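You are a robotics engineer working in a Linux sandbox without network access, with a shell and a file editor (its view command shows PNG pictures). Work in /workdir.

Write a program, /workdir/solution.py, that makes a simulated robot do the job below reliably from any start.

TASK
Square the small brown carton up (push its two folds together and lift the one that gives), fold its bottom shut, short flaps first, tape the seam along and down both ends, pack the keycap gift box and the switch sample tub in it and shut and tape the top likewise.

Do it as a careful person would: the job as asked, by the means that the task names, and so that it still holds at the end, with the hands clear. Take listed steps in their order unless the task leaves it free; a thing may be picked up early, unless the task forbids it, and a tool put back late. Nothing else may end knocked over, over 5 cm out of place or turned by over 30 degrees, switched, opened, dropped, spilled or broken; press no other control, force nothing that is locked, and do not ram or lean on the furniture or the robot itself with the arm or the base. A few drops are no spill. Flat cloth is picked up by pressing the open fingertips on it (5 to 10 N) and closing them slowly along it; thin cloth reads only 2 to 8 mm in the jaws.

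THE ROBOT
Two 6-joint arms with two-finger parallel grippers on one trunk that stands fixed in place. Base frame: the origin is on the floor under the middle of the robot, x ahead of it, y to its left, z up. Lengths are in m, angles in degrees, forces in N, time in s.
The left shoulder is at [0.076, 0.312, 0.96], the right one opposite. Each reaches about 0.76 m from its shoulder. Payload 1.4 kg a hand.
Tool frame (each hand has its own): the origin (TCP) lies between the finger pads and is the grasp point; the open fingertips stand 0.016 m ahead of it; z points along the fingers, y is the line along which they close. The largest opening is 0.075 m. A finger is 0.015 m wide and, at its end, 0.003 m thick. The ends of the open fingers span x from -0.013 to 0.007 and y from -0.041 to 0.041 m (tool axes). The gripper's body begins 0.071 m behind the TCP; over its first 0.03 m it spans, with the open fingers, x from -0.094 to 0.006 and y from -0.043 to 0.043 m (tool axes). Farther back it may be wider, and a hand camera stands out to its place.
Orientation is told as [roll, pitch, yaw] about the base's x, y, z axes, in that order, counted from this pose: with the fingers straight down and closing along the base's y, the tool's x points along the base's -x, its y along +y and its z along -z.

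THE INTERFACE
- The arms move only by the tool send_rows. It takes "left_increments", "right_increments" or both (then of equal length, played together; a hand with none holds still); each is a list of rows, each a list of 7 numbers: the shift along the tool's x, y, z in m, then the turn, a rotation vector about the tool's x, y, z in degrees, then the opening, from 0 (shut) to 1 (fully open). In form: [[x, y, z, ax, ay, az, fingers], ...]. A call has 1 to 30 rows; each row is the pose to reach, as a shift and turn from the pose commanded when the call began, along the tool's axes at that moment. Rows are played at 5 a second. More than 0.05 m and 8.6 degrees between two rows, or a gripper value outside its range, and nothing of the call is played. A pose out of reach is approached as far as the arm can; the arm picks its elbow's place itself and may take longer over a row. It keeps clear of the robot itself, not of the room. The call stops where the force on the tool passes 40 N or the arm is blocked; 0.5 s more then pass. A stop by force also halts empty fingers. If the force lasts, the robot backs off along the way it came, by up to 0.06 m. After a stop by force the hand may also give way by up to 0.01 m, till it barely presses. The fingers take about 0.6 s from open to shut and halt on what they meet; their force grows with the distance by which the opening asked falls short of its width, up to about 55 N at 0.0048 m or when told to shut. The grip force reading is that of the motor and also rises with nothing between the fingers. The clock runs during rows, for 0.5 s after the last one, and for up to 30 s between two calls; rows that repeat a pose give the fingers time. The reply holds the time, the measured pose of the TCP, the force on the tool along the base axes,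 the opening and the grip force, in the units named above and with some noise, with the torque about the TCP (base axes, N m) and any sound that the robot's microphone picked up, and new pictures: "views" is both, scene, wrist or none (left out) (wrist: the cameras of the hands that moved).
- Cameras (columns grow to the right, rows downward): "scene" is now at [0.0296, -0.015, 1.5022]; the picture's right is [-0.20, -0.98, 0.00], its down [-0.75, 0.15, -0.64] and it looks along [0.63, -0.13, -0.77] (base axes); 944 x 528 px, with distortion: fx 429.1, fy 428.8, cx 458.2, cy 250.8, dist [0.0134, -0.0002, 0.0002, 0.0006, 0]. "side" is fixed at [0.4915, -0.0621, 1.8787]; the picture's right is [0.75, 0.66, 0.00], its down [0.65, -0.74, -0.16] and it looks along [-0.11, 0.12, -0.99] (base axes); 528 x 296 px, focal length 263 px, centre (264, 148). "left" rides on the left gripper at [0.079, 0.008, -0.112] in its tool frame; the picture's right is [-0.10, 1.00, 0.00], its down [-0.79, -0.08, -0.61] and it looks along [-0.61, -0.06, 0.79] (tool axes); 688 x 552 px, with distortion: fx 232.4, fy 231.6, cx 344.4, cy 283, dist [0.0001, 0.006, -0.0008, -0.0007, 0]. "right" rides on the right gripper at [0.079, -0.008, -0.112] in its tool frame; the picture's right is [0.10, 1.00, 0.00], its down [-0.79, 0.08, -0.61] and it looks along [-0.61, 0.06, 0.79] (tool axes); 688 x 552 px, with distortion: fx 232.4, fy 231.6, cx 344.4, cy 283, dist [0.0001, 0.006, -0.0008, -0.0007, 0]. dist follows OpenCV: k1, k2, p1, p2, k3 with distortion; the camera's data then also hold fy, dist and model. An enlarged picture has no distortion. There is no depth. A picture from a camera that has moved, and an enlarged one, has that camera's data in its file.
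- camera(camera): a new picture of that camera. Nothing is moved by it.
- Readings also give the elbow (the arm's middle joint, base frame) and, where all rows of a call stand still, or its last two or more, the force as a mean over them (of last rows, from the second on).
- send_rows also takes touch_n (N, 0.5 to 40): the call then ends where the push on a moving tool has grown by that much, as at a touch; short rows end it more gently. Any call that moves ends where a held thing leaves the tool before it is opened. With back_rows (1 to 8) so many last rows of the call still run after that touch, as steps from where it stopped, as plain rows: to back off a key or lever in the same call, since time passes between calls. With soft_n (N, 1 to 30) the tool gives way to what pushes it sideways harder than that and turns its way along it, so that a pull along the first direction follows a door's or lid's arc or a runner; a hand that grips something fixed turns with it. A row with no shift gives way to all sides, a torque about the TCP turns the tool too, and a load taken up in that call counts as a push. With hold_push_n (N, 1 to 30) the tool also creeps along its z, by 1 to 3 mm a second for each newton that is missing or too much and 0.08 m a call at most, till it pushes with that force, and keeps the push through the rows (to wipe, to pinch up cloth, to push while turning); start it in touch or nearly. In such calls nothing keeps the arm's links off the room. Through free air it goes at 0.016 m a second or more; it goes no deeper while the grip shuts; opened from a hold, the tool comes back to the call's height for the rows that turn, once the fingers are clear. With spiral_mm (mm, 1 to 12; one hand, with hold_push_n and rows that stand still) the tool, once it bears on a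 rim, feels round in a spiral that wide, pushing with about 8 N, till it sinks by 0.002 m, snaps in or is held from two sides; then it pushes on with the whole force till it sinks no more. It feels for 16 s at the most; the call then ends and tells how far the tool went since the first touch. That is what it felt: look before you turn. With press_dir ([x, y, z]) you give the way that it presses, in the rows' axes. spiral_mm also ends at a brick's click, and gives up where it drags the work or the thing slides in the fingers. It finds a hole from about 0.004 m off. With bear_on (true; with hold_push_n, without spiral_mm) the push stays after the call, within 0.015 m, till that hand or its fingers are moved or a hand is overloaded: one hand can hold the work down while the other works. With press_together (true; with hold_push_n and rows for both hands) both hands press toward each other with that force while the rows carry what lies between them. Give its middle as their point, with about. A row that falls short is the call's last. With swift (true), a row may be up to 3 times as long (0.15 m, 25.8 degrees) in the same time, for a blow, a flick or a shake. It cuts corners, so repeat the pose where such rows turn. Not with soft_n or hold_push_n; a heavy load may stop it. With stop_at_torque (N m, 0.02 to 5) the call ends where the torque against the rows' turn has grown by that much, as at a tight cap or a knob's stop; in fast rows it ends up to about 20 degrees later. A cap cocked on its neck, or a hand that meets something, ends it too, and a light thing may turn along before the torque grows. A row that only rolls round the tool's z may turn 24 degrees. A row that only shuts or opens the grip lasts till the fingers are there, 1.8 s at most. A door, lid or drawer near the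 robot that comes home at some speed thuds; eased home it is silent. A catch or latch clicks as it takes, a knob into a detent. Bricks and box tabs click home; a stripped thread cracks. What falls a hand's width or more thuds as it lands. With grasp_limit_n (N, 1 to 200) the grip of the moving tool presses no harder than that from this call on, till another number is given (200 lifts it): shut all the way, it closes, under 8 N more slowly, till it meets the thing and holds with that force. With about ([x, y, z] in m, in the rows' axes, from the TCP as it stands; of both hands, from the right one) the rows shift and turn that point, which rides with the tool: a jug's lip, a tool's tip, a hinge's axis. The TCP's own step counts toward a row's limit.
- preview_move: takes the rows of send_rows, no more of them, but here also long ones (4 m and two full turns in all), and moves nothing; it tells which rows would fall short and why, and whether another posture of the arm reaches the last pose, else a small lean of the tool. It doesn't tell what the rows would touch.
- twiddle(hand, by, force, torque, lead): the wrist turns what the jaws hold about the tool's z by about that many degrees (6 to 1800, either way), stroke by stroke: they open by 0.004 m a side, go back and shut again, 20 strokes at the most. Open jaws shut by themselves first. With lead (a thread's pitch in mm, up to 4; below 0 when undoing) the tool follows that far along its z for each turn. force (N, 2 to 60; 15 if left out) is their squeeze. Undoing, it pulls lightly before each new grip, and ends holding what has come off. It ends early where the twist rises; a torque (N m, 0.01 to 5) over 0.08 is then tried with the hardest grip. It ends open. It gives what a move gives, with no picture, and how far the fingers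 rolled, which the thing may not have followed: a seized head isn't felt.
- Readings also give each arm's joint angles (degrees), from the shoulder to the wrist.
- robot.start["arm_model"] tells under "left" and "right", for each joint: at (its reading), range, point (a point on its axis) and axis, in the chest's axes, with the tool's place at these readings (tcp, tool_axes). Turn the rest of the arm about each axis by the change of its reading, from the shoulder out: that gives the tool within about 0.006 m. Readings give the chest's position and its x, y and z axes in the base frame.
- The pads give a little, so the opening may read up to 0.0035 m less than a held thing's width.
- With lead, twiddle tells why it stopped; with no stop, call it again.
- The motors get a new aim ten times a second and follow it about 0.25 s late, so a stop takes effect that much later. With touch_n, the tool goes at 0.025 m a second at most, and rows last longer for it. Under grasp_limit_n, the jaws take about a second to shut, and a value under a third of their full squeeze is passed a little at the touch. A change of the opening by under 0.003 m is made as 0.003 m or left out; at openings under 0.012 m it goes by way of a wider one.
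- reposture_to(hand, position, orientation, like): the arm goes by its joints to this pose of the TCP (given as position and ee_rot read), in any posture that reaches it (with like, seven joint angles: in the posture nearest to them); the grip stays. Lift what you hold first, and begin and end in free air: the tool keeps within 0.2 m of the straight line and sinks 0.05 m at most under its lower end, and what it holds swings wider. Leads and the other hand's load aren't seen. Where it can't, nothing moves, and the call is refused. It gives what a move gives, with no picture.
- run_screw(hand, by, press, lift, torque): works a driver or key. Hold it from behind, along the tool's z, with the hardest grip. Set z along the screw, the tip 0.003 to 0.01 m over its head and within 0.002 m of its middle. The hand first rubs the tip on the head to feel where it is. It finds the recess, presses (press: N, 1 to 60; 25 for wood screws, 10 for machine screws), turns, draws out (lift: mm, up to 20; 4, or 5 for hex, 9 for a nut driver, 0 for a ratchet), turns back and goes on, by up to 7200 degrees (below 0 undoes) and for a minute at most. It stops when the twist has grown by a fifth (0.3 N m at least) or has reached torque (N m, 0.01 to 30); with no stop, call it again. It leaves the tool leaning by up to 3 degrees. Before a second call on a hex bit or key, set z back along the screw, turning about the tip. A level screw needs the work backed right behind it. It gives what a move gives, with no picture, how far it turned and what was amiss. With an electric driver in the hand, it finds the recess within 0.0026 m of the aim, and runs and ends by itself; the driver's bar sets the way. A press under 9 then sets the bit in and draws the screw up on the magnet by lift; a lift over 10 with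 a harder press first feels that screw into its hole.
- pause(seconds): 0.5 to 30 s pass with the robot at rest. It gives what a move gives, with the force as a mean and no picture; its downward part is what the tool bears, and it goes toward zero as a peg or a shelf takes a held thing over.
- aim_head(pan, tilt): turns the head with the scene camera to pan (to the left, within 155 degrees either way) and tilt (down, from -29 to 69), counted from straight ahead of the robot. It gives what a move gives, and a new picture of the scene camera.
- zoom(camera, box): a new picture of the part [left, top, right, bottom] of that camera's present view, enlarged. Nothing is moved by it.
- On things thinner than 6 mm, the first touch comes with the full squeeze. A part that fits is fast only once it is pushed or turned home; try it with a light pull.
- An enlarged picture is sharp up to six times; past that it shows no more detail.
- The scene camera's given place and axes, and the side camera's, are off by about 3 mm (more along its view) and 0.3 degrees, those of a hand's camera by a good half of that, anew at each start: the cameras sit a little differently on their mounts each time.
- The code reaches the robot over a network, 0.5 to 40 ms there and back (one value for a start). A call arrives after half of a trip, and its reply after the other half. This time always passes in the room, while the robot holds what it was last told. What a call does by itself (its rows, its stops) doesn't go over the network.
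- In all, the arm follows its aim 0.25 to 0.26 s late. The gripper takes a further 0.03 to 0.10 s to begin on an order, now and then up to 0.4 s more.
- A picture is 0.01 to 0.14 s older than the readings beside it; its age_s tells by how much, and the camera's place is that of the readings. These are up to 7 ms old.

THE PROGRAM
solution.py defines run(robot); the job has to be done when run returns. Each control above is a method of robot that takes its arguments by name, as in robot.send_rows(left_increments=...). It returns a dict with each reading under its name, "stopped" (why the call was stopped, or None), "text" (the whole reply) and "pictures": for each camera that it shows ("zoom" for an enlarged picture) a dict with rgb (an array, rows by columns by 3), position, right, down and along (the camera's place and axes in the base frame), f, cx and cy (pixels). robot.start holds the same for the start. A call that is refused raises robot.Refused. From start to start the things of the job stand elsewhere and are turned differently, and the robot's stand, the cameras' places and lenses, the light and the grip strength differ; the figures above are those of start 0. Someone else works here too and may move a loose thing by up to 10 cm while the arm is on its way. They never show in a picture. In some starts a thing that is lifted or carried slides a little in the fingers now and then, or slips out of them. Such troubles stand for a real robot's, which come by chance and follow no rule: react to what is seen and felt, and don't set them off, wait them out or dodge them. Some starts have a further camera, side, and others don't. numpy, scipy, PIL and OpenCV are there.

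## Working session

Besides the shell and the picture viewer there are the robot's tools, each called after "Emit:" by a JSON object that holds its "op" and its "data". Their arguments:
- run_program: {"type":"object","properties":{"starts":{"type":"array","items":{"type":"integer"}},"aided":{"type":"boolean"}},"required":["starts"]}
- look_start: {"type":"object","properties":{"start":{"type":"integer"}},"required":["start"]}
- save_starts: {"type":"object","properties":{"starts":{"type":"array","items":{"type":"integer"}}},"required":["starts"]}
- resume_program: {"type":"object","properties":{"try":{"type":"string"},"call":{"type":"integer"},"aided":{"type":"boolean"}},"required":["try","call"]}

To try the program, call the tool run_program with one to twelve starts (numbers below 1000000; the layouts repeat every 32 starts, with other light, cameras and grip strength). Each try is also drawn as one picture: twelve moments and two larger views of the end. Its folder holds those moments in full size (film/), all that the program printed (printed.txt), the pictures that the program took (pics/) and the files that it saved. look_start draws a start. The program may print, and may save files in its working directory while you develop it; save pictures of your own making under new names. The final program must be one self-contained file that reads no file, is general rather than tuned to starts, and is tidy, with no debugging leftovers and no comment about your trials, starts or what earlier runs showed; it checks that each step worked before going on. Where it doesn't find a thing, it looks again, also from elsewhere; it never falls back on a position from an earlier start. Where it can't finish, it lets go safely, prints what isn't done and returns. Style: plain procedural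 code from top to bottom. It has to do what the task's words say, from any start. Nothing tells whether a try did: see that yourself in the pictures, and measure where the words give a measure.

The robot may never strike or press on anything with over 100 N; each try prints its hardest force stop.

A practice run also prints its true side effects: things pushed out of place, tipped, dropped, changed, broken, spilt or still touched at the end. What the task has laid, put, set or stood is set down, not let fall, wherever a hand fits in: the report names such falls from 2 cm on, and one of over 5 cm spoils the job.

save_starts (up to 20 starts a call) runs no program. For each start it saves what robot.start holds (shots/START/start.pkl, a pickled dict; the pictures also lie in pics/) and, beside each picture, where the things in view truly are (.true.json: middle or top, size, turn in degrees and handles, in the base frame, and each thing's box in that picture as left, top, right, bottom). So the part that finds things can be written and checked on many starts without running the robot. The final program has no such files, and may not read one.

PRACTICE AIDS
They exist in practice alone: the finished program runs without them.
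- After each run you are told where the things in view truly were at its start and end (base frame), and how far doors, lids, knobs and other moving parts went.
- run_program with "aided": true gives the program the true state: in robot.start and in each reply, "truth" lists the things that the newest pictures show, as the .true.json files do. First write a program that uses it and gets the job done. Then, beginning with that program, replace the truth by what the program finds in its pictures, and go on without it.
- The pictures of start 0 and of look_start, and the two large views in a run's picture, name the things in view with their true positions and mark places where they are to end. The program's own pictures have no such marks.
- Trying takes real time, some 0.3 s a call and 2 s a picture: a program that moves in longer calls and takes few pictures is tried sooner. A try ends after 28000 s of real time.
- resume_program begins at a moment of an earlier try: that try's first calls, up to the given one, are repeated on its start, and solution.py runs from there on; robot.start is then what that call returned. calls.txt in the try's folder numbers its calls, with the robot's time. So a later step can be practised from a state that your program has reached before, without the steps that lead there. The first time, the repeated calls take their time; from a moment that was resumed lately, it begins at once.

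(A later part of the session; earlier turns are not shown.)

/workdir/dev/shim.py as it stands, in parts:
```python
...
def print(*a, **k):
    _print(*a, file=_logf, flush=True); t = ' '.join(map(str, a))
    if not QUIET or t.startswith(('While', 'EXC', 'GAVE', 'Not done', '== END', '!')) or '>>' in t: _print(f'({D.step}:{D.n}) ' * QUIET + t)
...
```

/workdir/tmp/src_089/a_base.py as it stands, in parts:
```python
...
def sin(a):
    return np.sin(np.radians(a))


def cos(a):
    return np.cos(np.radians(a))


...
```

View /workdir/runs/093_start79/film.png

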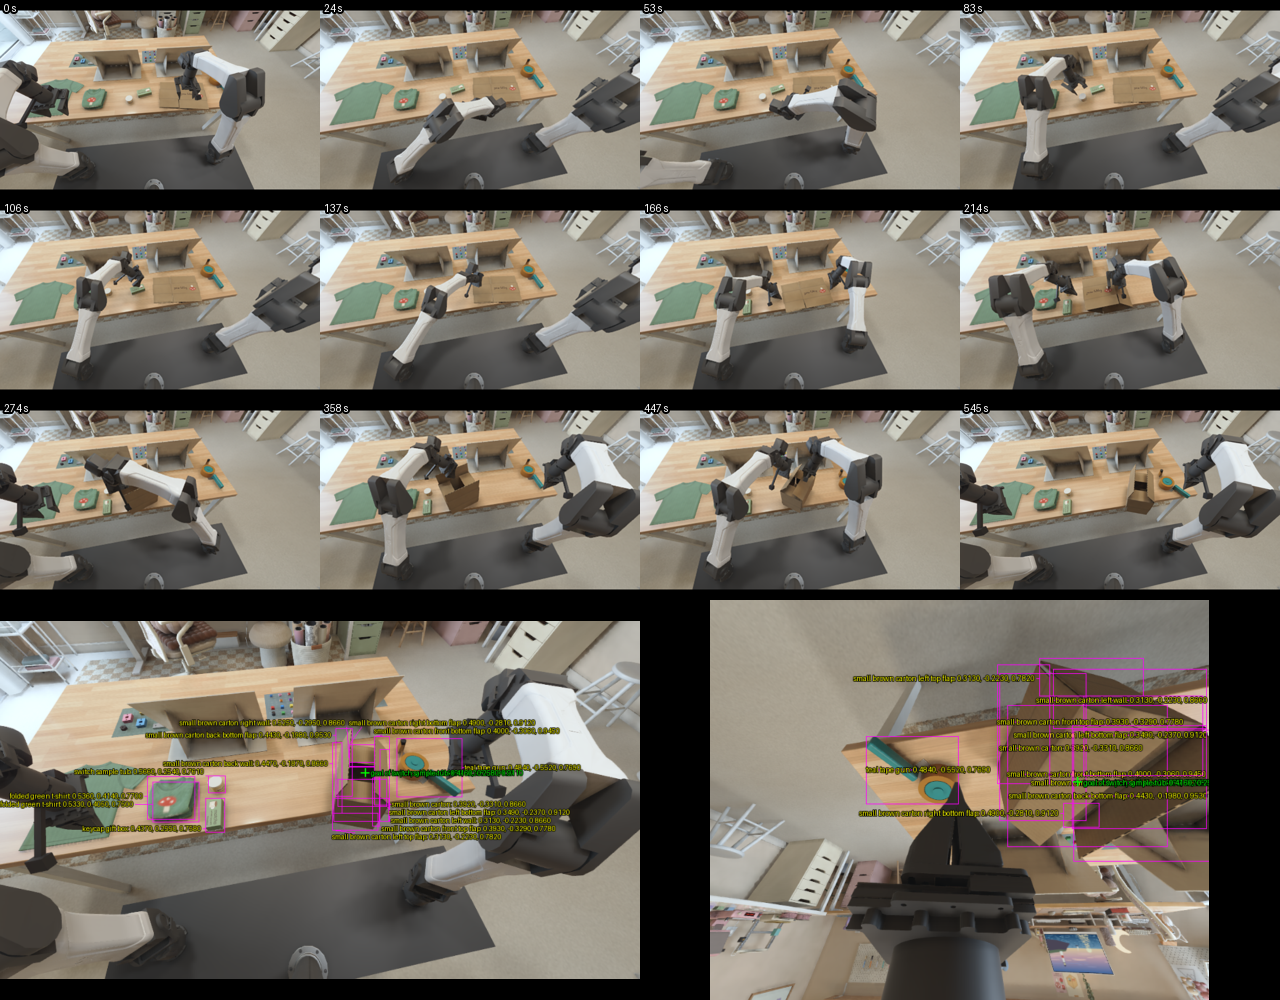

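```bash
cd /workdir; sed -n '/^def stand_up/,$p' src/c_steps.py
```

```text
def stand_up():
    """Takes the lying carton by its upper flap and stands it with that end up."""
    if S.tries and not recognise(*(changed(S.things['carton'], lying=lying) for lying in (True, False))).lying:
        return
    make_room()
    carton = find('carton', far=(-20, 20))
    goal = changed(carton, **work_place(), lying=False, far=0, near=0)
    start, end = hinge(carton, 'far')[0], hinge(goal, 'far')[0]

    def plan(slant, bend):
        M = rz(carton.yaw) @ ry(bend - 90)
        grip = on_flap(start + 0.001 * UP, M, slant, 0.2)
        astride = shifted(grip, min(0, 0.024 - FLAP * sin(bend)) * M[:, 0], opening=1)
        swing = []
        for k in np.linspace(0, 1, 9):
            M = rz(carton.yaw + k * (goal.yaw - carton.yaw)) @ ry((1 - k) * (bend - 90))
            lowest = min((M @ vec(x, 0, z))[2] for x in (0, -0.15) for z in (TABLE - end[2], FLAP))
            x, y, _ = start + k * (end - start)
            swing.append(on_flap(vec(x, y, TABLE + 0.05 - lowest), M, slant))
        return [shifted(astride, 0.018 * UP, 0.075), shifted(astride, back=0.055), astride, grip, *swing,
                *(on_flap(end + up * UP, rz(goal.yaw) @ ry(angle), slant) for up, angle in ((0.035, 0), (0, 18)))]

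    def worth(style):
        poses = plan(*style)
        room = min(clearance('left', pose, but=S.things) for pose in poses[:5])
        return min(12, margin('left', *poses)) + 1000 * min(room, 0.02) - 0.05 * style[0] - 0.15 * style[1]

    poses = plan(*max(itertools.product(range(30, 51, 5), range(10, 40, 4)), key=worth))
    stand_by('right')
    travel('left', poses[0])
    check_unmoved('carton')
    move({'left': poses[1:3]}, step=0.02)
    send({'left': [shifted(poses[2], k * (poses[3][0] - poses[2][0]), opening=1 - 0.85 * k) for k in np.linspace(0.2, 1, 5)]})
    shut_on('left', 'the flap', 20, 0.001, 0.025)
    take_along('left', 'carton', corners_of('carton'))
    move({'left': poses[4:-1]}, step=0.02)
    check(holds('left'), 'the flap has slipped out')
    S.things['carton'] = goal
    lower('left', 0.06)
    # The carton's weight has bent the flap inward, where it would be in the short flaps' way.
    p, R, _ = aim_of('left')
    bent, free = ((end + Q @ (p - end), Q @ R, 0) for Q in (turn_by(angle * heading(goal.yaw + 90)) for angle in (18, 3)))
    move({'left': [bent]}, turn=4)
    release('left', 0.5)
    move({'left': [shifted(free, opening=0.8), shifted(free, back=0.075, opening=0.8)]})
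    stand_by('left')


def drag_to(place):
    """Takes the standing carton by a long flap and brings it to another place."""
    carton = find('carton', far=(-20, 20), near=(-20, 20))
    if apart(carton, SimpleNamespace(**place)) < 0.02 and abs(carton.yaw - place['yaw']) < 6:
        return
    stages = [changed(carton, **{key: getattr(carton, key) + k * (place[key] - getattr(carton, key)) for key in place})
              for k in np.linspace(0, 1, 5)]
    lift = (0.002 if carton.sealed else 0.012) * UP

    def plan(flap, slant):
        grips = [on_flap(hinge(stage, flap)[0] - 0.001 * UP, rz(stage.yaw), slant) for stage in stages]
        return [shifted(grips[0], back=0.075, opening=0.8), shifted(grips[0], opening=0.8), *(shifted(grip, lift) for grip in grips),
                grips[-1], shifted(grips[-1], back=0.09, opening=0.8)]

    options = [(flap, slant) for flap in ('far', 'near') for slant in (25, 30, 35, 40, 45)]
    poses = plan(*max(options, key=lambda o: min(10, margin('left', *plan(*o))) - 0.1 * o[1]))
    stand_by('right')
    travel('left', poses[0])
    check_unmoved('carton')
    move({'left': poses[1:2]}, step=0.02)
    shut_on('left', 'the flap', 25, 0.001, 0.008)
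    take_along('left', 'carton', corners_of('carton'))
    move({'left': poses[2:-1]}, step=0.012, turn=4)
    S.things['carton'] = stages[-1]
    release('left', 0.8)
    move({'left': poses[-1:]}, step=0.025)
    stand_by('left')
    carton = find('carton', far=(-20, 20), near=(-20, 20))
    check(apart(carton, stages[-1]) < 0.025 and abs(carton.yaw - place['yaw']) < 8, 'the carton did not come along')


def turn_for_taping():
    drag_to(taping_place())


# ---------------------------------------------------------------- folding the flaps

def on_fold(hand, carton, style, angle, radius, out=0, force=0):
    """Shut fingertips on the outside of a flap that stands at this angle."""
    flap, offset, leans, sides, turn = style
    crease, inward = hinge(carton, flap)
    along, normal = np.cross(UP, inward), sin(angle) * UP - cos(angle) * inward
    lean, side = (np.tan(np.radians(np.interp(angle, [0, 90, 150], values))) for values in (leans, sides))
    tip = crease + offset * along + radius * (sin(angle) * inward + cos(angle) * UP) + out * normal
    R = leaned(hand, tip, axes(lean * inward + side * along - UP, rz(turn) @ -inward), 14)
    tip += (0.002 + 0.01 * abs(R[:, 0] @ normal) + 0.002 * abs(R[:, 1] @ normal)) * normal + 0.003 * R[:, 0]
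    return fingertips(hand, tip, R, -force * normal)


def fold_pair(carton, styles, top, hold, radius, force):
    """Both hands fold two facing flaps at once, so that the pushes cancel, and let them spring back."""
    rest, first = max(30, top - 90), min(getattr(carton, style[0]) for style in styles.values())
    lead = dict.fromkeys(HANDS, 0)

    def pose(hand, angle, out=0, push=0):
        fold = on_fold(hand, carton, styles[hand], angle, np.interp(angle, [30, 90], [radius + 0.005, radius]), out, push)
        return shifted(fold, lead[hand] * np.interp(angle, [70, 110], [1, 0]) * (push > 0) * hinge(carton, styles[hand][0])[1])

    def push_through(angles):
        move({hand: [pose(hand, angle, push=force * np.interp(angle, [first, first + 20], [0, 1])) for angle in angles] for hand in HANDS})

    for hand in HANDS:
        travel(hand, on_fold(hand, carton, styles[hand], first, 0.1 if first < 30 else 0.055, 0.035))
    check_unmoved('carton')
    move({hand: [on_fold(hand, carton, styles[hand], first, 0.06, 0.025), pose(hand, first, 0.01)] for hand in HANDS}, step=0.02)
    angle = first
    while angle < 68:
        push_through([angle + 5, angle + 10])
        angle += 10
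        # A hand that stays behind would slide down its flap, so it is given a lead.
        for hand in HANDS:
            p, R, _ = pose(hand, angle)
            miss = (p + 0.016 * R[:, 2] - tip_of(hand)) @ hinge(carton, styles[hand][0])[1]
            lead[hand] = np.clip(lead[hand] + miss, -0.01, 0.025)
    push_through(np.arange(top, angle, -6)[::-1])
    if hold:
        call('pause', seconds=hold)
    move({hand: [pose(hand, top + k * (rest - top), 0.015 * k) for k in np.linspace(0, 1, 10)]
          + [on_fold(hand, carton, styles[hand], rest, 0.065, 0.045)] for hand in HANDS})


def break_crease(carton, flap):
    """Bends a flap in with the jaws; a push against its fresh crease would shove the carton away or shear it."""
    hand, slants, offset = ('right', (36, 40), 0.015) if flap in HANDS else ('left', range(20, 50, 5), 0)
    (crease, inward), first = hinge(carton, flap), getattr(carton, flap)
    way = 1 if flap in ('near', 'right') else -1

    def plan(slant):
        grips = [on_flap(crease + offset * heading(carton.yaw) - 0.001 * UP, rz(bearing(way * inward)) @ ry(way * angle), slant)
                 for angle in (*np.linspace(first, 44, 8), 44, 34, 27, 20)]
        return [shifted(grips[0], back=0.075, opening=0.6), shifted(grips[0], opening=0.6), shifted(grips[0], opening=0.15),
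                *grips, *(shifted(grips[-1], back=back, opening=0.45) for back in (0, 0, 0.09))]

    poses = plan(max(slants, key=lambda slant: min(10, margin(hand, *plan(slant))) - 0.1 * slant))
    travel(hand, poses[0])
    check_unmoved('carton')
    move({hand: poses[1:3]}, step=0.02)
    shut_on(hand, 'the flap', 25, 0.001, 0.008)
    move({hand: poses[3:-3]})
    move({hand: poses[-3:]}, step=0.025)
    S.things['carton'] = changed(carton, **{flap: 20})
    stand_by(hand)


def broken_in(flaps, **spans):
    """The carton as it is seen once these flaps lean inward."""
    spans.update(dict.fromkeys(flaps, (-20, 110)))
    carton = find('carton', **spans)
    for flap in flaps:
        if getattr(carton, flap) < 12:
            break_crease(carton, flap)
            carton = find('carton', **spans)
            check(getattr(carton, flap) > 12, f'the {flap} flap did not bend')
    return carton


def fold_short_flaps():
    """Folds the short flaps so far past flat that they stay down."""
    drag_to(work_place())
    carton = find('carton', left=(-20, 110), right=(-20, 110)) if S.things['carton'].sealed else broken_in(HANDS, shear=(74, 104))
    fold_pair(carton, {hand: (hand, 0, (34, 32, 17), (0, 0, 0), 0) for hand in HANDS}, min(158, 152 + 3 * S.tries), 10, 0.05, 3.5)
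    S.things['carton'] = changed(carton, left=92, right=92, shear=90)
    stand_by(*HANDS)
    carton = find('carton', left=(-20, 110), right=(-20, 110))
    check(min(carton.left, carton.right) > 84, 'a short flap stands up again')


def astride_seam(carton, opening, up=0, force=0):
    """The open left fingertips, one on each long flap."""
    R = rpy(0, -35, carton.yaw - 90)
    tip = at(carton, hinge(carton, 'far')[0][2] + 0.004 + up) + 0.07 * heading(carton.yaw + 90)
    return fingertips('left', tip - 0.007 * R[:, 0], R, -force * UP, opening)


def beside_seam(carton, up=0, force=0):
    """The shut left fingertips on the far long flap, leaning out of the tape gun's way."""
    Y = rz(carton.yaw)
    z = unit(Y @ vec(-1.6, -1, -1))
    R = axes(z, np.cross(Y[:, 0], z))
    return fingertips('left', at(carton, hinge(carton, 'far')[0][2] + 0.002 + up) + Y @ vec(0.058, 0.07, 0), R, -force * UP)


def fold_long_flaps():
    """Folds the long flaps in so far that they stay half shut; gives the carton as it is then seen."""
    carton = broken_in(('near', 'far'))
    if min(carton.far, carton.near) < 33:
        styles = {'left': ('far', -0.015, (15, 12, 0), (40, 30, 0), 90), 'right': ('near', -0.015, (18, 14, 0), (0, 0, 0), -90)}
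        fold_pair(carton, styles, 88, 0, 0.048, 5.5)
        S.things['carton'] = changed(carton, far=42, near=42)
        stand_by(*HANDS)
        carton = find('carton', far=(-20, 95), near=(-20, 95))
        check(min(carton.far, carton.near) > 33, 'a long flap did not fold')
    return carton


def hold_shut(carton):
    """Presses the long flaps down with the left hand, and leaves it there."""
    travel('left', astride_seam(carton, 1, 0.065))
    check_unmoved('carton')
    move({'left': [astride_seam(carton, 1, 0, 9), astride_seam(carton, 0.5, 0, 9)]}, step=0.006)
    move({'left': [astride_seam(carton, 0.5, -0.004, 16)]}, step=0.005)
    S.things['carton'] = changed(carton, far=85, near=85)
    check(tip_of('left')[2] < hinge(carton, 'far')[0][2] + 0.014, 'the long flaps do not shut')
    S.things['carton'] = changed(sighting('carton', turn=8) or carton, far=90, near=90)
    check(apart(S.things['carton'], carton) < 0.012, 'the carton has slid away under the fingers')
```

```bash
cd /workdir/runs/093_start79; grep -n "" log.txt | sed -n '1,2000p' | awk -F: '{print}' | grep -E "^\S*\(?(5|6|7):" | head -5; grep -nE "^\((5|6|7):" log.txt | cut -c1-330 | grep -v "travel" | head -60; ls pics | tail -40 | tr '\n' ' '
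```

```text
5:[4] gun 596,-586 y4 v1.00 e.87 c.76
6:[40] carton 515,-266 y-7 v1.00 e.49 c.86 T 518,-276,742 y-8 Kw=178 lw=2
7:left [ -0.8   0.5  -1.1  -3.4  -1.4   0.1 -19.2   7.8  -0.7  -1.9  -1.6  -2.2  -0.1  -0. ] 0.58
15:[57] gift box 552,36 y-77 v1.00 e.90 c.57 T 555,28,758 y103
16:[58] gift box 552,36 y-77 v1.00 e.90 c.57 T 555,28,758 y103
229_zoom.json 229_zoom.png 230_zoom.json 230_zoom.png 232_zoom.json 232_zoom.png 239_zoom.json 239_zoom.png 241_zoom.json 241_zoom.png 248_zoom.json 248_zoom.png 251_zoom.json 251_zoom.png 264_zoom.json 264_zoom.png 266_zoom.json 266_zoom.png 267_zoom.json 267_zoom.png 270_zoom.json 270_zoom.png 282_zoom.json 282_zoom.png 284_zoom.json 284_zoom.png 285_zoom.json 285_zoom.png 289_zoom.json 289_zoom.png 300_zoom.json 300_zoom.png 302_zoom.json 302_zoom.png 303_zoom.json 303_zoom.png 307_zoom.json 307_zoom.png 318_zoom.json 318_zoom.png 
```

```bash
cd /workdir/runs/093_start79; grep -nE "^\[[0-9]+\] carton|==" log.txt | cut -c1-250 | tail -42
```

```text
24:[76] carton 515,-267 y-8 s2 v1.00 e.48 c.87 T 518,-276,742 y-8 Kw=178 lw=2
25:[77] carton 517,-267 y-8 v1.00 e.49 c.88 T 518,-276,742 y-8 Kw=178 lw=2
26:[80] carton 517,-267 y-8 v.82 e.50 c.85 T 518,-276,742 y-8 Kw=178 lw=2
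27:[86] carton 483,-179 y3 v1.00 e.53 c.89 T 485,-188,742 y3 Kw=178 lw=2
28:[89] carton 483,-178 y3 v1.00 e.51 c.89 T 485,-188,742 y3 Kw=178 lw=2
29:[95] carton 483,-159 y3 s29 v.98 e.52 c.80 T 482,-169,742 y2 Kw=149 lw=31
30:[98] carton 485,-169 y3 s16 v1.00 e.52 c.83 T 485,-177,742 y3 Kw=162 lw=18
31:[112] carton 476,-86 y2 s92 v1.00 e.54 c.81 T 478,-95,742 y3 Kw=89 lw=91 rw=91
32:== 3 [112] t224 standing the carton bottom up
37:[117] carton 478,-86 y3 f-0 v1.00 e.55 c.81 T 478,-95,742 y3 Kw=89 lw=91 rw=91
38:[119] carton 477,-86 y2 v.81 e.54 c.82 T 478,-95,742 y3 Kw=89 lw=91 rw=91
39:== 4 [136] t265 folding the bottom's short flaps
40:[137] carton 464,22 y18 f0 n2 v.98 e.51 c.81 T 467,14,866 y20 t90 Kw=93 lw=87 rw=87
41:[138] carton 467,19 y21 s84 l1 r2 v.96 e.59 c.82 T 467,14,866 y20 t90 Kw=93 lw=87 rw=87
42:[140] carton 469,19 y20 v.23 e.55 c.85 T 467,14,866 y20 t90 Kw=93 lw=87 rw=87
43:[146] carton 467,18 y20 s86 l17 r2 v.98 e.56 c.80 T 466,12,866 y20 t90 lbf=17 Kw=94 lw=86 rw=86
44:[148] carton 467,18 y20 v.88 e.52 c.77 T 466,12,866 y20 t90 lbf=17 Kw=94 lw=86 rw=86
45:[154] carton 466,18 y21 s84 l17 r23 v.98 e.56 c.79 T 466,13,866 y21 t90 lbf=17 rbf=18 Kw=95 lw=85 rw=85
46:[157] carton 465,18 y22 v.98 e.52 c.76 T 466,13,866 y21 t90 lbf=17 rbf=18 Kw=95 lw=85 rw=85
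47:[170] carton 466,17 y19 l92 r90 v.98 e.53 c.83 T 467,10,866 y20 t90 lbf=92 rbf=91 Kw=92 lw=88 rw=88
48:== 5 [170] t351 turning the carton for taping
49:[171] carton 467,17 y19 f1 n-2 v.98 e.63 c.83 T 467,10,866 y20 t90 lbf=92 rbf=91 Kw=92 lw=88 rw=88
50:[173] carton 467,17 y19 v.93 e.56 c.82 T 467,10,866 y20 t90 lbf=92 rbf=91 Kw=92 lw=88 rw=88
51:[180] carton 480,-104 y52 f4 n-3 v.98 e.55 c.80 T 479,-114,866 y52 t90 lbf=92 rbf=91 Kw=93 lw=87 rw=87
52:== 6 [180] t372 turning the tape gun
58:== 7 [193] t389 shutting and taping the bottom
60:[195] carton 479,-105 y52 n-3 f3 v.98 e.55 c.80 T 479,-114,866 y52 t90 lbf=92 rbf=91 Kw=93 lw=87 rw=87
61:[197] carton 479,-104 y52 v.28 e.51 c.71 T 479,-114,866 y52 t90 lbf=92 rbf=91 Kw=93 lw=87 rw=87
62:[203] carton 475,-103 y52 n15 f3 v.98 e.60 c.82 T 475,-112,866 y52 t90 fbf=17 lbf=92 rbf=91 Kw=93 lw=87 rw=87
63:[205] carton 475,-103 y52 v.92 e.57 c.80 T 475,-112,866 y52 t90 fbf=17 lbf=92 rbf=91 Kw=93 lw=87 rw=87
64:[211] carton 475,-100 y52 n15 f19 v1.00 e.62 c.79 T 475,-109,866 y51 t90 Kbf=16 fbf=16 lbf=92 rbf=91 Kw=91 lw=89 rw=89
65:[214] carton 475,-100 y52 v.96 e.61 c.73 T 475,-109,866 y51 t90 Kbf=16 fbf=16 lbf=92 rbf=91 Kw=91 lw=89 rw=89
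66:[226] carton 452,-133 y56 f19 n42 v1.00 e.59 c.82 T 453,-141,866 y56 t90 Kbf=18 fbf=42 lbf=92 rbf=91 ftf=3 Kw=93 lw=87 rw=87
69:[229] carton 452,-134 y56 n42 f19 v1.00 e.61 c.82 T 453,-141,866 y56 t90 Kbf=18 fbf=42 lbf=92 rbf=91 ftf=3 Kw=93 lw=87 rw=87
70:[232] carton 452,-133 y56 v.99 e.60 c.75 T 453,-141,866 y56 t90 Kbf=18 fbf=42 lbf=92 rbf=91 ftf=3 Kw=93 lw=87 rw=87
71:[243] carton 431,-169 y65 f19 n46 v1.00 e.66 c.83 T 434,-177,866 y65 t90 Kbf=18 fbf=45 lbf=92 rbf=91 ftf=3 Kw=93 lw=87 rw=87
74:[246] carton 432,-169 y65 n46 f19 v1.00 e.65 c.83 T 434,-177,866 y65 t90 Kbf=18 fbf=45 lbf=92 rbf=91 ftf=3 Kw=93 lw=87 rw=87
75:[249] carton 432,-169 y65 v1.00 e.65 c.79 T 434,-177,866 y65 t90 Kbf=18 fbf=45 lbf=92 rbf=91 ftf=3 Kw=93 lw=87 rw=87
76:[260] carton 424,-208 y70 f20 n43 v1.00 e.65 c.81 T 425,-218,866 y70 t90 Kbf=18 fbf=44 lbf=92 rbf=91 ftf=3 Kw=93 lw=87 rw=87
79:[263] carton 424,-208 y70 n43 f19 v1.00 e.63 c.82 T 425,-218,866 y70 t90 Kbf=18 fbf=44 lbf=92 rbf=91 ftf=3 Kw=93 lw=87 rw=87
80:[266] carton 424,-208 y69 v.98 e.65 c.79 T 425,-218,866 y70 t90 Kbf=18 fbf=44 lbf=92 rbf=91 ftf=3 Kw=93 lw=87 rw=87
81:[277] carton 419,-248 y72 f21 n43 v1.00 e.64 c.79 T 420,-260,866 y71 t90 Kbf=18 fbf=44 lbf=92 rbf=91 ftf=3 Kw=93 lw=87 rw=87
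```

```bash
cd /workdir; cat > dev/longs.py <<'E'
import re,glob,sys,numpy as np
for f in sorted(sum((glob.glob(f'/workdir/runs/{p}/log.txt') for p in sys.argv[1:]),[])):
    prev=None; out=[]; step=0
    for l in open(f):
        m=re.match(r'== (\d+)',l)
        if m: step=int(m[1]); prev=None
        m=re.match(r'\[(\d+)\] carton (-?\d+),(-?\d+) y(-?\d+).* T (-?\d+),(-?\d+),\d+ y(-?\d+)(.*)',l)
        if not m or step not in (7,14): continue
        g=lambda k:int((re.search(k+r'=(-?\d+)',m[8]) or [0,0])[1])
        K,F=(g('Kbf'),g('fbf')) if step==7 else (g('Ktf'),g('ftf'))
        cur=(np.array([int(m[5]),int(m[6])]),int(m[7]),K,F,np.array([int(m[2]),int(m[3])]))
        if prev is not None and max(prev[2:4])<30 and max(K,F)>30:
            a=np.radians(int(m[4])); h=np.array([np.cos(a),np.sin(a)]); d=cur[0]-prev[0]
            out.append(f'{step}: [{m[1]}] along {d@h:4.0f} side {d@[-h[1],h[0]]:4.0f} dyaw {cur[1]-prev[1]:3d} K{prev[2]}->{K} F{prev[3]}->{F}')
        prev=cur
    print(f.split('/')[-2].ljust(13),' | '.join(out))
E
python3 dev/longs.py '08[1-9]*' '093*'
```

```text
081_start12   7: [205] along   -3 side    0 dyaw   1 K17->42 F17->43 | 14: [391] along    0 side    0 dyaw   0 K16->41 F17->44
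081_start14   7: [192] along   -2 side    0 dyaw   1 K17->42 F16->43 | 14: [385] along    1 side   -1 dyaw   1 K16->40 F17->43
081_start2    7: [177] along   -1 side   -0 dyaw   2 K17->42 F17->44 | 14: [368] along   -3 side   -0 dyaw   1 K16->41 F18->44
081_start22   
081_start29   7: [203] along   -4 side    0 dyaw   1 K17->42 F16->44 | 14: [387] along    0 side    0 dyaw   0 K16->41 F17->43
081_start3    7: [176] along  -14 side    0 dyaw   2 K17->32 F16->43
081_start6    7: [209] along   -4 side    0 dyaw   2 K17->40 F16->43
081_start9    7: [200] along   -8 side    1 dyaw   2 K17->39 F17->45 | 14: [382] along    1 side   -0 dyaw   0 K17->41 F18->44
082_start22   
082_start3    7: [179] along   -8 side    1 dyaw   3 K17->37 F16->42 | 14: [371] along    0 side    0 dyaw   0 K16->40 F17->42
082_start5    7: [194] along   -8 side    2 dyaw   1 K17->38 F17->43 | 14: [387] along    1 side    1 dyaw   0 K16->39 F17->43
082_start6    7: [197] along   -4 side    2 dyaw   1 K18->41 F17->43 | 14: [392] along    0 side    0 dyaw   0 K17->39 F17->43
083_start22   
084_start22   
085_start22   
086_start6    
087_start10   7: [211] along   -3 side    0 dyaw   2 K17->41 F16->42 | 14: [408] along   -0 side   -1 dyaw   1 K17->39 F17->42
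087_start11   7: [222] along   -3 side   -1 dyaw   0 K17->43 F17->44 | 14: [423] along    0 side    0 dyaw   0 K17->41 F17->43
087_start13   7: [224] along    0 side    1 dyaw   2 K17->44 F17->42 | 14: [423] along   -1 side    1 dyaw   0 K16->40 F18->45
087_start15   
087_start16   7: [220] along   -4 side   -0 dyaw   2 K17->39 F16->44 | 14: [416] along   -0 side   -2 dyaw   1 K16->41 F17->42
087_start17   7: [219] along   -2 side    1 dyaw   2 K18->44 F16->43
087_start4    7: [263] along   -6 side    1 dyaw   2 K17->39 F17->45 | 14: [469] along    1 side    1 dyaw   0 K17->40 F17->42
087_start8    7: [220] along   -2 side   -0 dyaw   1 K17->44 F16->44 | 14: [418] along    1 side   -0 dyaw   0 K16->41 F18->43
088_start16   
089_start47   7: [234] along   -3 side    1 dyaw   1 K17->43 F17->44
089_start49   7: [220] along   -2 side    1 dyaw   1 K17->42 F17->44 | 14: [435] along    0 side    0 dyaw   0 K17->41 F18->45
089_start51   7: [219] along   -5 side    4 dyaw   3 K18->38 F17->44 | 14: [436] along   -4 side    0 dyaw   0 K16->41 F17->43
089_start52   7: [228] along   -4 side    1 dyaw   1 K17->40 F17->43 | 14: [433] along    0 side    0 dyaw   0 K17->40 F17->42
089_start53   7: [227] along   -5 side   -0 dyaw   2 K17->41 F17->43 | 14: [432] along   -1 side    1 dyaw   0 K16->40 F18->44
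089_start54   7: [229] along   -3 side    0 dyaw   1 K17->41 F17->44 | 14: [436] along    1 side    1 dyaw   0 K16->40 F17->43
089_start55   7: [256] along   -3 side    1 dyaw   2 K17->42 F17->44 | 14: [462] along    0 side    0 dyaw   0 K17->40 F17->42
089_start56   
093_start57   7: [233] along   -1 side   -0 dyaw   1 K17->43 F16->43 | 14: [447] along    0 side   -1 dyaw   1 K17->41 F17->45
093_start58   7: [222] along   -1 side    0 dyaw   2 K18->42 F16->42 | 14: [438] along    0 side    0 dyaw   0 K16->40 F18->44
093_start59   7: [222] along   -6 side    0 dyaw   2 K17->38 F16->43 | 14: [436] along   -1 side   -0 dyaw   1 K17->40 F17->42
093_start60   7: [231] along   -9 side   -0 dyaw   2 K17->36 F17->43 | 14: [453] along    1 side   -0 dyaw   1 K16->40 F17->43
093_start62   7: [239] along   -3 side   -2 dyaw   0 K18->42 F16->42 | 14: [463] along   -1 side    1 dyaw   0 K16->40 F18->42
093_start63   7: [239] along   -3 side    0 dyaw   2 K17->42 F16->44 | 14: [463] along   -1 side    1 dyaw   0 K16->41 F17->43
093_start79   7: [226] along  -39 side    0 dyaw   5 K16->18 F16->42
093_start88   7: [234] along   -1 side    0 dyaw   1 K17->42 F17->43 | 14: [448] along    0 side    0 dyaw   0 K17->40 F17->44
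```

```bash
cd /workdir; cat src/a_base.py
```

```text
"""Squares a flat carton up, tapes its bottom, packs two things in it and tapes its top.

Lengths are in m, angles in degrees, forces in N. All places are those that the scene camera
sees; each arm is first calibrated against that camera. A pose is (position, axes, opening).
"""
import itertools
from types import SimpleNamespace

import cv2
import numpy as np
from scipy.spatial.transform import Rotation

HANDS = ('left', 'right')
SIDE = {'left': 1, 'right': -1}
UP = np.array([0., 0., 1.])
FINGERS_DOWN = np.diag([-1., 1., -1.])
TABLE = 0.74                    # height of the table top
FREE_DEPTH = 0.345              # from the table's edge to the leaflet stands

# The carton: half spacings of its walls, their height, the flaps' length, the board's thickness.
HALF_LENGTH, HALF_WIDTH, HEIGHT, FLAP, BOARD = 0.1118, 0.0768, 0.101, 0.075, 0.0035
SIZE = {'gift box': (0.11, 0.052, 0.036), 'tub': (0.053, 0.053, 0.042), 'gun': (0.307, 0.125, 0.058)}

# The arms: joint ranges and joint stiffness (N m per degree).
LOW = np.array([-148., -88, 2, -88, 2, -118])
HIGH = np.array([173., 118, 175, 88, 178, 118])
STIFFNESS = np.array([4.5, 4, 4, 0.18, 0.19, 0.18])

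S = SimpleNamespace()           # what is known of the robot and the table


class Trouble(Exception):
    """A step did not do what it should."""


def check(good, complaint):
    if not good:
        raise Trouble(complaint)


# ---------------------------------------------------------------- geometry

def vec(*values):
    return np.array(values, float)


def unit(v):
    return v / np.linalg.norm(v)


def sin(a):
    return np.sin(np.radians(a))


def cos(a):
    return np.cos(np.radians(a))


def rx(a):
    c, s = cos(a), sin(a)
    return np.array([[1, 0, 0], [0, c, -s], [0, s, c]])


def ry(a):
    c, s = cos(a), sin(a)
    return np.array([[c, 0, s], [0, 1, 0], [-s, 0, c]])


def rz(a):
    c, s = cos(a), sin(a)
    return np.array([[c, -s, 0], [s, c, 0], [0, 0, 1]])


def turn_by(rotvec):
    return Rotation.from_rotvec(rotvec, degrees=True).as_matrix()


def turn_of(R):
    return Rotation.from_matrix(R).as_rotvec(degrees=True)


def rpy(roll, pitch, yaw):
    return rz(yaw) @ ry(pitch) @ rx(roll) @ FINGERS_DOWN


def heading(a):
    return vec(cos(a), sin(a), 0)


def bearing(v):
    return np.degrees(np.arctan2(v[1], v[0]))


def wrap(a, period=360):
    return (a + period / 2) % period - period / 2


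def axes(z, x):
    """Axes with this z, and with x as near to the given one as may be."""
    z = unit(z)
    x = unit(x - z * (x @ z))
    return np.column_stack([x, np.cross(z, x), z])


def at(thing, z):
    return vec(thing.x, thing.y, z)


def changed(thing, **values):
    return SimpleNamespace(**{**vars(thing), **values})


# ---------------------------------------------------------------- the arms

def shoulder(hand):
    return vec(0.06, 0.3 * SIDE[hand], 0.96)


def drawn_pose(hand, q):
    """The tool's pose at these joint angles, for an arm that is just as drawn."""
    s = -SIDE[hand]
    upper, fore, pitch = 90 - q[1], 103.76 - q[1] - q[2], q[1] + q[2] + q[3] - 90
    wrist = vec(0.02 + 0.264 * cos(upper) + 0.2522 * cos(fore) + 0.074 * cos(pitch), 0,
                0.264 * sin(upper) + 0.2522 * sin(fore) - 0.074 * sin(pitch))
    B = rz(s * q[0]) @ ry(pitch) @ rz(s * (90 - q[4]))
    R = axes(B[:, 0], B @ vec(0, sin(s * q[5]), -cos(s * q[5])))
    return shoulder(hand) + rz(s * q[0]) @ wrist + R @ vec(0.044, 0, 0.1664), R


def drawn_angles(hand, p, R):
    """The inverse of drawn_pose; a pose too far off gives an elbow angle below its range."""
    s = -SIDE[hand]
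    wrist = p - R @ vec(0.044, 0, 0.1664) - shoulder(hand)
    Q = rz(bearing(wrist)).T @ R
    side = np.degrees(np.arcsin(np.clip(Q[1, 2], -1, 1)))
    pitch = wrap(bearing((Q[0, 2], -Q[2, 2])) - 65) + 65
    a, b = np.hypot(*wrist[:2]) - 0.074 * cos(pitch) - 0.02, wrist[2] + 0.074 * sin(pitch)
    d = np.clip(np.hypot(a, b), 0.02, 0.516)
    q1 = 90 - bearing((a, b)) - np.degrees(np.arccos((0.264**2 + d * d - 0.2522**2) / (0.528 * d)))
    q2 = 193.76 - np.degrees(np.arccos((0.264**2 + 0.2522**2 - d * d) / (0.528 * 0.2522)))
    q2 -= 1000 * max(0, np.hypot(a, b) - d)
    x = (ry(pitch) @ rz(side)).T @ Q[:, 0]
    return vec(s * bearing(wrist), q1, q2, pitch - q1 - q2 + 90, 90 - s * side, s * bearing((-x[2], x[1])))


def pose_at(hand, q):
    """The tool's true pose at these joint readings."""
    p, R = drawn_pose(hand, q + S.error[hand][:6])
    return p + S.error[hand][6:9], R


def angles(hand, pose):
    """The joint readings at which the tool truly has this pose."""
    return drawn_angles(hand, pose[0] - S.error[hand][6:9], pose[1]) - S.error[hand][:6]


def margin(hand, *poses):
    """Least angle that the poses leave to a joint's end or to the stretched elbow."""
    q = np.array([angles(hand, pose) for pose in poses])
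    return min((q - LOW).min(), (HIGH - q).min(), q[:, 2].min() - 20)


def jacobian(hand, q):
    """Shift (m) and turn (degrees) of the tool for one degree of each joint."""
    p, R = pose_at(hand, q)
    near = [pose_at(hand, q + 0.01 * step) for step in np.eye(6)]
    return 100 * np.column_stack([np.r_[p1 - p, turn_of(R1 @ R.T)] for p1, R1 in near])


def loaded(hand, pose, *loads):
    """What to command so that the soft arm stands at the pose while it exerts (force, point) loads."""
    q = angles(hand, pose)
    wrench = sum(np.r_[np.degrees(force), np.cross(point - pose[0], force)] for force, point in loads)
    return (*pose_at(hand, q + jacobian(hand, q).T @ wrench / STIFFNESS), pose[2])


def fingertips(hand, tip, R, force=np.zeros(3), opening=0):
    """The pose that has the fingertips at tip, pushing with this force."""
    return loaded(hand, (tip - 0.016 * R[:, 2], R, opening), (force, tip))


def leaned(hand, tip, R, spare=12):
    """R, leant away from the shoulder by as little as brings the fingertips well within reach."""
    axis = unit(np.cross(tip - shoulder(hand), UP))

    def reaches(lean):
        Q = turn_by(lean * axis) @ R
        q = angles(hand, (tip - 0.016 * Q[:, 2], Q))
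        return q[2] > 20 + spare and q[3] < HIGH[3] - spare / 2

    if reaches(0):
        return R
    least, most = 0, 60
    for _ in range(9):
        lean = (least + most) / 2
        least, most = (least, lean) if reaches(lean) else (lean, most)
    return turn_by(most * axis) @ R


def shifted(pose, by=0, back=0, opening=None):
    """The pose moved by a vector and drawn back along the fingers."""
    return pose[0] + by - back * pose[1][:, 2], pose[1], pose[2] if opening is None else opening


def raised(hand, pose, by):
    """The pose so much higher, leant as far as is needed to reach it."""
    p, R, opening = pose
    return p + by * UP, leaned(hand, p + by * UP + 0.016 * R[:, 2], R, 8), opening


def reading(hand):
    return np.array(S.reply[hand + '_position']), rpy(*S.reply[hand + '_ee_rot'])


def tool(hand):
    return pose_at(hand, drawn_angles(hand, *reading(hand)))


def tip_of(hand):
    p, R = tool(hand)
    return p + 0.016 * R[:, 2]


def jaws(hand):
    return S.reply[hand + '_opening']


# ---------------------------------------------------------------- moving

def call(control, **arguments):
    try:
        reply = getattr(S.robot, control)(**arguments)
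    except S.robot.Refused as refusal:
        raise Trouble(f'{control} was refused: {refusal}')
    if 'left_position' in reply:
        S.reply = reply
    S.heard += str(reply.get('heard'))
    return reply


def aim_of(hand):
    """The pose last commanded."""
    return (*pose_at(hand, drawn_angles(hand, *S.sent[hand])), S.opening[hand])


def send(rows, **options):
    """Plays rows of poses, as many for each hand."""
    for hand in rows:
        check(margin(hand, *rows[hand]) > -1, f'the {hand} hand cannot reach')
    for first in range(0, len(next(iter(rows.values()))), 30):
        increments, ends = {}, {}
        for hand in rows:
            p0, R0 = S.sent[hand]
            poses = [(*drawn_pose(hand, angles(hand, pose)), pose[2]) for pose in rows[hand][first:first + 30]]
            increments[hand + '_increments'] = [np.r_[R0.T @ (p - p0), turn_of(R0.T @ R), np.clip(opening, 0, 1)].tolist() for p, R, opening in poses]
            ends[hand] = poses[-1]
        reply = call('send_rows', **increments, **options)
        for hand, (p, R, opening) in ends.items():
            S.sent[hand], S.opening[hand] = (p, R), opening
        if reply['stopped']:
            S.sent = {hand: reading(hand) for hand in HANDS}
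            raise Trouble(f"a move was stopped ({reply['stopped']})")
        for hand in rows:
            if hand + ' hand out of reach' in reply['text']:
                (p, R), goal = reading(hand), S.sent[hand][0]
                near = np.linalg.norm(p - goal) < 0.015
                S.sent[hand] = goal if near else p, R
                check(near, f'the {hand} hand fell short')


def move(ways, step=0.03, turn=7, **options):
    """Moves one hand or both, in step, along straight lines through their lists of poses."""
    rows = {hand: [] for hand in ways}
    for goals in zip(*ways.values()):
        legs = [((rows[hand] or [aim_of(hand)])[-1], goal) for hand, goal in zip(ways, goals)]
        count = 1 + int(max(max(np.linalg.norm(b[0] - a[0]) / step,
                                np.linalg.norm(turn_of(b[1] @ a[1].T)) / turn) for a, b in legs))
        for hand, (a, b) in zip(ways, legs):
            rows[hand] += [(a[0] + k * (b[0] - a[0]), turn_by(k * turn_of(b[1] @ a[1].T)) @ a[1],
                            a[2] + k * (b[2] - a[2])) for k in np.arange(1, count + 1) / count]
    send(rows, **options)


def set_jaws(hand, opening, **options):
    send({hand: [shifted(aim_of(hand), opening=opening)]}, **options)


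def balls(hand, pose, laden=True):
    """Balls (x, y, z, radius) that stand for the hand, what it holds and the arm."""
    p, R, opening = pose
    half = 0.0375 * opening
    own = [(-0.044, 0, -0.125, 0.036), (0.085, 0, -0.118, 0.02), (0.055, 0, -0.125, 0.01), (0.025, 0, -0.132, 0.01)]
    for s in (-1, 1):
        own += [(-0.003, s * (half + 0.0015), 0.014, 0.002)] + [(x, s * 0.035, -0.086, 0.018) for x in (-0.008, -0.044, -0.08)]
        own += [(x, s * min(0.043, half + 0.003 + 0.02 * k), 0.016 - 0.087 * k, 0)
                for k in (0.3, 0.6, 1) for x in (0.006, -0.013 - 0.081 * k)]
    own = np.array(own + (S.load[hand] if laden else []))
    q = angles(hand, pose)
    fore, pitch = 103.76 - q[1] - q[2], q[1] + q[2] + q[3] - 90
    elbow = vec(0.02 + 0.264 * sin(q[1]), 0, 0.264 * cos(q[1]))
    wrist = elbow + 0.2522 * vec(cos(fore), 0, sin(fore))
    bend = elbow + 0.06 * vec(cos(fore + 76), 0, sin(fore + 76))
    arm = [(*(wrist + ry(pitch) @ vec(0.074, 0, z)), 0.041) for z in (0, 0.05)] + [(*elbow, 0.055)]
    arm += [(*(bend + k * (wrist - bend)), 0.043) for k in np.linspace(0, 1, 7)]
    arm = np.array(arm + [(*(k * elbow), 0.042) for k in (0.5, 0.67, 0.83)])
    return np.vstack([np.c_[p + own[:, :3] @ R.T, own[:, 3]],
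                      np.c_[shoulder(hand) + arm[:, :3] @ rz(-SIDE[hand] * q[0]).T, arm[:, 3]]])


def gap_between(a, b):
    return (np.linalg.norm(a[:, None, :3] - b[None, :, :3], axis=2) - a[:, None, 3] - b[None, :, 3]).min()


def gap_to_block(a, middle, yaw, half):
    d = abs((a[:, :3] - middle) @ rz(yaw)) - half
    return (np.linalg.norm(np.maximum(d, 0), axis=1) + np.minimum(d.max(axis=1), 0) - a[:, 3]).min()


def block_of(name):
    """A block (middle, yaw, half size) round one of the things on the table."""
    thing = S.things[name]
    if name != 'carton':
        return at(thing, TABLE + SIZE[name][2] / 2), thing.yaw, np.array(SIZE[name]) / 2
    corners = np.vstack(carton_faces(thing)) @ rz(thing.yaw)
    return rz(thing.yaw) @ (corners.max(axis=0) + corners.min(axis=0)) / 2, thing.yaw, np.ptp(corners, axis=0) / 2


def blocks(but=()):
    """The table, the leaflet stands, the robot's plate and post, and the loose things."""
    low = max([S.edge + FREE_DEPTH] + [thing.x + 0.045 for thing in S.things.values()])
    steps = ((S.edge, 0.66, TABLE), (low, TABLE, 0.8), (low + 0.025, 0.8, 0.87), (S.edge + 0.395, 0.87, 0.965), (S.edge + 0.38, 0.965, 1.005))
    fixed = [(vec(x + 0.5, 0, (foot + top) / 2), 0, vec(0.5, 2, (top - foot) / 2)) for x, foot, top in steps]
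    fixed += [(vec(0, 0, 0.85), 0, vec(0.155, 0.41, 0.043)), (vec(-0.042, 0, 1.3), 0, vec(0.027, 0.027, 0.4))]
    return fixed + [block_of(name) for name in S.things if name not in but]


def other(hand):
    return HANDS[hand == 'left']


def travel(hand, goal, but=()):
    """Takes the hand to the goal by its joints, clear of the room and of the other arm."""
    check(margin(hand, goal) > 0, f'the {hand} hand cannot reach')
    start, obstacles, other_arm = aim_of(hand), blocks(but), balls(other(hand), aim_of(other(hand)))
    ends = [angles(hand, start), angles(hand, goal)]

    def clearance(pose):
        a = balls(hand, (*pose[:2], max(start[2], goal[2])))
        return min(gap_between(a, other_arm) - 0.02, *(gap_to_block(a, *block) for block in obstacles))

    tight = [(pose[0], clearance(pose) - 0.003) for pose in (start, goal)]

    def free(q0, q1):
        poses = (pose_at(hand, q) for q in np.linspace(q0, q1, int(abs(q1 - q0).max() / 4) + 2)[1:])
        return all(clearance(pose) > min(0.03, *(gap + 0.15 * np.linalg.norm(pose[0] - p) for p, gap in tight))
                   and margin(hand, pose) > -1 for pose in poses)

    way = ends if free(*ends) else None
    trees, chance = [[ends[0]], [ends[1]]], np.random.default_rng(0)
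    for i in range(400):
        if way is not None:
            break
        k = i % 2
        q = ends[k] + (0.3 + 0.01 * i) * (vec(0, -18, 4, 0, 0, 0) + chance.normal(size=6) * vec(10, 12, 15, 15, 12, 8))
        q = np.clip(q, np.maximum(LOW + 6, [-90, -90, 26, -90, 0, -180]), HIGH - 6)
        if free(ends[k], q):
            trees[k].append(q)
            way = next(([ends[k], q, far, ends[1 - k]][::1 - 2 * k] for far in trees[1 - k][:8] if free(q, far)), None)
    check(way is not None, f'there is no free way for the {hand} hand')
    rows = []
    for q0, q1 in zip(way, way[1:]):
        pace = max(np.linalg.norm((jacobian(hand, q) @ (q1 - q0) / vec(*[0.04] * 3, *[7.5] * 3)).reshape(2, 3), axis=1).max()
                   for q in np.linspace(q0, q1, 5))
        rows += [pose_at(hand, q) for q in np.linspace(q0, q1, int(pace) + 2)[1:]]
    send({hand: [(*pose, np.interp(i, [-1, min(2, len(rows) - 1)], [start[2], goal[2]])) for i, pose in enumerate(rows)]})
    if not S.load[hand] and np.linalg.norm(tool(hand)[0] - goal[0]) > 0.009:
        S.sent[hand] = reading(hand)
        move({hand: [goal]}, step=0.01)


def park(*hands):
    """Takes the hands out of the scene camera's way."""
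    for hand in hands:
        goal = vec(0.17, 0.58 * SIDE[hand], 1.03), rpy(0, -10, 65 * SIDE[hand]), S.opening[hand]
        if np.linalg.norm(aim_of(hand)[0] - goal[0]) > 0.03:
            travel(hand, goal)


def aside(hand):
    return SIDE[hand] * aim_of(hand)[0][1] > 0.39 and aim_of(hand)[0][2] > 1


def stand_by(*hands):
    """Takes the hands up and aside, clear of the carton."""
    for hand in hands:
        if not aside(hand):
            travel(hand, (vec(0.3, 0.42 * SIDE[hand], 1.02), rpy(0, -12, 15 * SIDE[hand]), S.opening[hand]))
```

```bash
cd /workdir/dev; cat xs.py; echo ------; cat xr.py; echo ------; cat b.py; echo -----; cat shim.py
```

```text
_move=move
def move(ways, **k):
    if any(f.name in SPLIT for f in traceback.extract_stack()[-2:-1]):
        n=len(next(iter(ways.values())))
        for i in range(0,n,EVERY):
            _move({h:w[i:i+EVERY] for h,w in ways.items()}, **k); show('',*ways); call('zoom',camera='scene',box=BOX); print('     ',true_of('carton'))
            for c in CAMS: call('camera',camera=c)
            if D.n>STOP: raise Trouble('enough')
    else: _move(ways, **k)
------
_send=send
def send(rows, **k):
    names=[f.name for f in traceback.extract_stack()[-4:-1]]
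    if any(n in SPLIT for n in names) and 'travel' not in names:
        n=len(next(iter(rows.values())))
        for i in range(0,n,EVERY):
            _send({h:w[i:i+EVERY] for h,w in rows.items()}, **k); show('',*rows); call('zoom',camera='scene',box=BOX); print('     ',true_of('carton'), D.known['small brown carton'].get('tilt'))
            for c in CAMS: call('camera',camera=c)
            if D.n>STOP: raise Trouble('enough')
    else: _send(rows, **k)
------
"""b.py [final] [FIRST=..] [LAST=..] [TRIES=1] [from RUN CALL] [extra.py]  -> solution.py"""
import sys,glob,pickle,base64,os
def rundir(n):
    d=sorted(glob.glob('/workdir/runs/*')); n=str(n).split('_')
    return [x for x in d if int(os.path.basename(x).split('_')[0])==int(n[0]) and (len(n)==1 or x.endswith('start'+n[1]))][0]
def source(): return '\n\n'.join(open(f).read() for f in sorted(glob.glob('/workdir/src/*.py')))
if __name__=='__main__':
    a=sys.argv[1:]; s=source()
    if 'final' not in a:
        s+=open('/workdir/dev/shim.py').read()
        for i,x in enumerate(a):
            if '=' in x: s+=x+'\n'
            if x.endswith('.py'): s+=open('/workdir/dev/'+x).read()
            if x=='from':
                n=int(a[i+2]); s+=f"RESUME=({n},{base64.b64encode(pickle.load(open(rundir(a[i+1])+'/log.pkl','rb'))[1][n])!r})\n"
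    compile(s,'solution.py','exec'); open('/workdir/solution.py','w').write(s)
-----


# ======== DEV SHIM
import pickle, time, base64, traceback
np.set_printoptions(precision=4, suppress=True, linewidth=200)
D = SimpleNamespace(n=0, log=[], known={}, states={}, step=0, pics=0, after={})
LONG = {'carton': 'small brown carton', 'gift box': 'keycap gift box', 'tub': 'switch sample tub', 'gun': 'teal tape gun'}
_call, _sighting, _solve = call, sighting, solve_error
_print, QUIET, _logf = print, False, open('log.txt', 'w')
def print(*a, **k):
    _print(*a, file=_logf, flush=True); t = ' '.join(map(str, a))
    if not QUIET or t.startswith(('While', 'EXC', 'GAVE', 'Not done', '== END', '!')) or '>>' in t: _print(f'({D.step}:{D.n}) ' * QUIET + t)
def state():
    d = {k: v for k, v in vars(S).items() if k not in ('robot', 'reply', 'head')}
    if hasattr(S, 'head'): d['head'] = {**S.head, 'rgb': S.head['rgb'].shape}
    return pickle.dumps((d, D.step, D.known))
def call(control, **kw):
    D.states[D.n] = D.states.get(D.n) or state()
    t0 = time.time(); D.n += 1; r = _call(control, **kw)
    D.known.update({t['name']: {**t, 'n': D.n} for t in r.get('truth') or [] if 'shirt' not in t['name']})
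    D.log.append((D.n, control, kw, {k: v for k, v in r.items() if k != 'pictures'}, time.time() - t0, [f.name for f in traceback.extract_stack()[-6:-1]]))
    odd = [l[:200] for l in r['text'].split('\n') if l.startswith(('stopped', 'the ', 'left hand', 'right hand')) and 'stops so far' not in l]
    if odd and not r.get('stopped'): print(f'[{D.n}] >>', odd)
    return r
def status():
    return ' '.join(''.join(w[0] for w in n.replace('back', 'K').split()[3:]) + f"={t['now']:.0f}" for n, t in sorted(D.known.items(), key=lambda a: a[0].split()[::-1]) if 'moves' in t and abs(t['now']) > 1.5)
def true_of(name):
    t = D.known.get(LONG[name])
    if not t or t['n'] != D.n: return ''
    c, yaw = np.array(t['centre']), t['yaw']
    if name == 'carton':
        w = D.known.get('small brown carton left wall', {}).get('now', 2); yaw += 90; g = S.things['carton']
        if g.lying and not g.sealed: c = c - 0.075 * cos(w) * heading(yaw + 90)
        elif not g.lying:
            if g.sealed: yaw += 180
            c = c + 0.0768 * heading(yaw - (90 - w)); yaw = wrap(yaw, 180)
    return f" T {c[0]*1000:.0f},{c[1]*1000:.0f},{c[2]*1000:.0f} y{yaw:.0f}" + (f" t{t['tilt']}" if t['tilt'] else '') + (' ' + status() if name == 'carton' else '')
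_fit = fit
def fit(picture, name, guess, window, turn, spans={}):
    t = _fit(picture, name, guess, window, turn, spans); D.log.append((D.n, 'fit', name, guess, t, spans, picture['shown'].shape, cv2.imencode('.png', picture['shown'])[1], {k: picture[k] for k in ('position', 'right', 'down', 'along')}, S.edge))
    if name in S.things or name != 'carton': tr = true_of(name)
    else: tr = ''
    print(f"[{D.n}] {'w ' if 'reading' in picture else ''}{name} {t.x*1000:.0f},{t.y*1000:.0f} y{t.yaw:.0f}", *(f'{k[0]}{getattr(t, k):.0f}' for k in spans), f"v{t.in_view:.2f} e{t.edges:.2f} c{t.colour:.2f}".replace('0.', '.') + tr)
    return t
def solve_error(hand, views, scene):
    m = _solve(hand, views, scene); print(hand, (S.error[hand] * np.repeat([1, 1000, 1], [6, 6, 2])).round(1), round(m, 2)); return m
def show(tag, *hands):
    f = lambda v, n=0: ','.join(f'{x:.{n}f}' for x in v)
    for h in hands: print(f"[{D.n}] {tag} {h[0]} tip={f(tip_of(h)*1000)} d={f((tool(h)[0]-aim_of(h)[0])*1000)} F={f(S.reply[h+'_wrist_force'])} o={jaws(h)*1000:.1f}")
def peek(tag='', cam='scene'):
    call('camera', camera=cam); print(f'[{D.n}] {tag}', true_of('carton'))
FIRST, LAST, RESUME, BODY, TRIES, EVERY, CAMS, STOP, BOX = 0, 99, None, None, 3, 1, [], 9999, [300,150,660,352]
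def run(robot):
    begin(robot); first = FIRST
    if RESUME:
        D.n, blob = RESUME; d, step, D.known = pickle.loads(base64.b64decode(blob)); vars(S).update(d); first = FIRST or step
        S.head = {**S.head, 'rgb': np.zeros(S.head['rgb'], np.uint8)}
    try:
        if BODY: S.tries = 0; BODY()
        for D.step in range(first, min(LAST + 1, len(STEPS))):
            words, step = STEPS[D.step]; D.states[D.n] = state(); print(f"== {D.step} [{D.n}] t{S.reply['t']:.0f} {words}")
            if TRIES == 1: S.tries = 0; step()
            elif not attempt(words, step): print('GAVE UP'); break
            if D.step in (10, 11, 12) and all(LONG[n] in D.known for n in LONG):
                t = D.known[LONG['carton']]; Y = rz(t['yaw'] + 90); c = np.array(t['centre']) - 0.0768 * Y[:, 0]
                if D.step == 12: print('! in carton', *(f"{n} {(1000 * Y.T @ (np.array(D.known[LONG[n]]['centre']) - c)).round()} y{wrap(D.known[LONG[n]]['yaw'] - t['yaw'], 180):.0f} n{D.known[LONG[n]]['n']}" for n in ITEMS), status())
        else: D.step += 1; print(f"== END [{D.n}] t{S.reply['t']:.0f}")
    except Exception as e:
        print('EXC', repr(e), [f'{f.name}:{f.lineno}' for f in traceback.extract_tb(e.__traceback__)][1:])
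    finally:
        D.states[D.n] = state(); pickle.dump((D.log, D.states), open('log.pkl', 'wb'))
```

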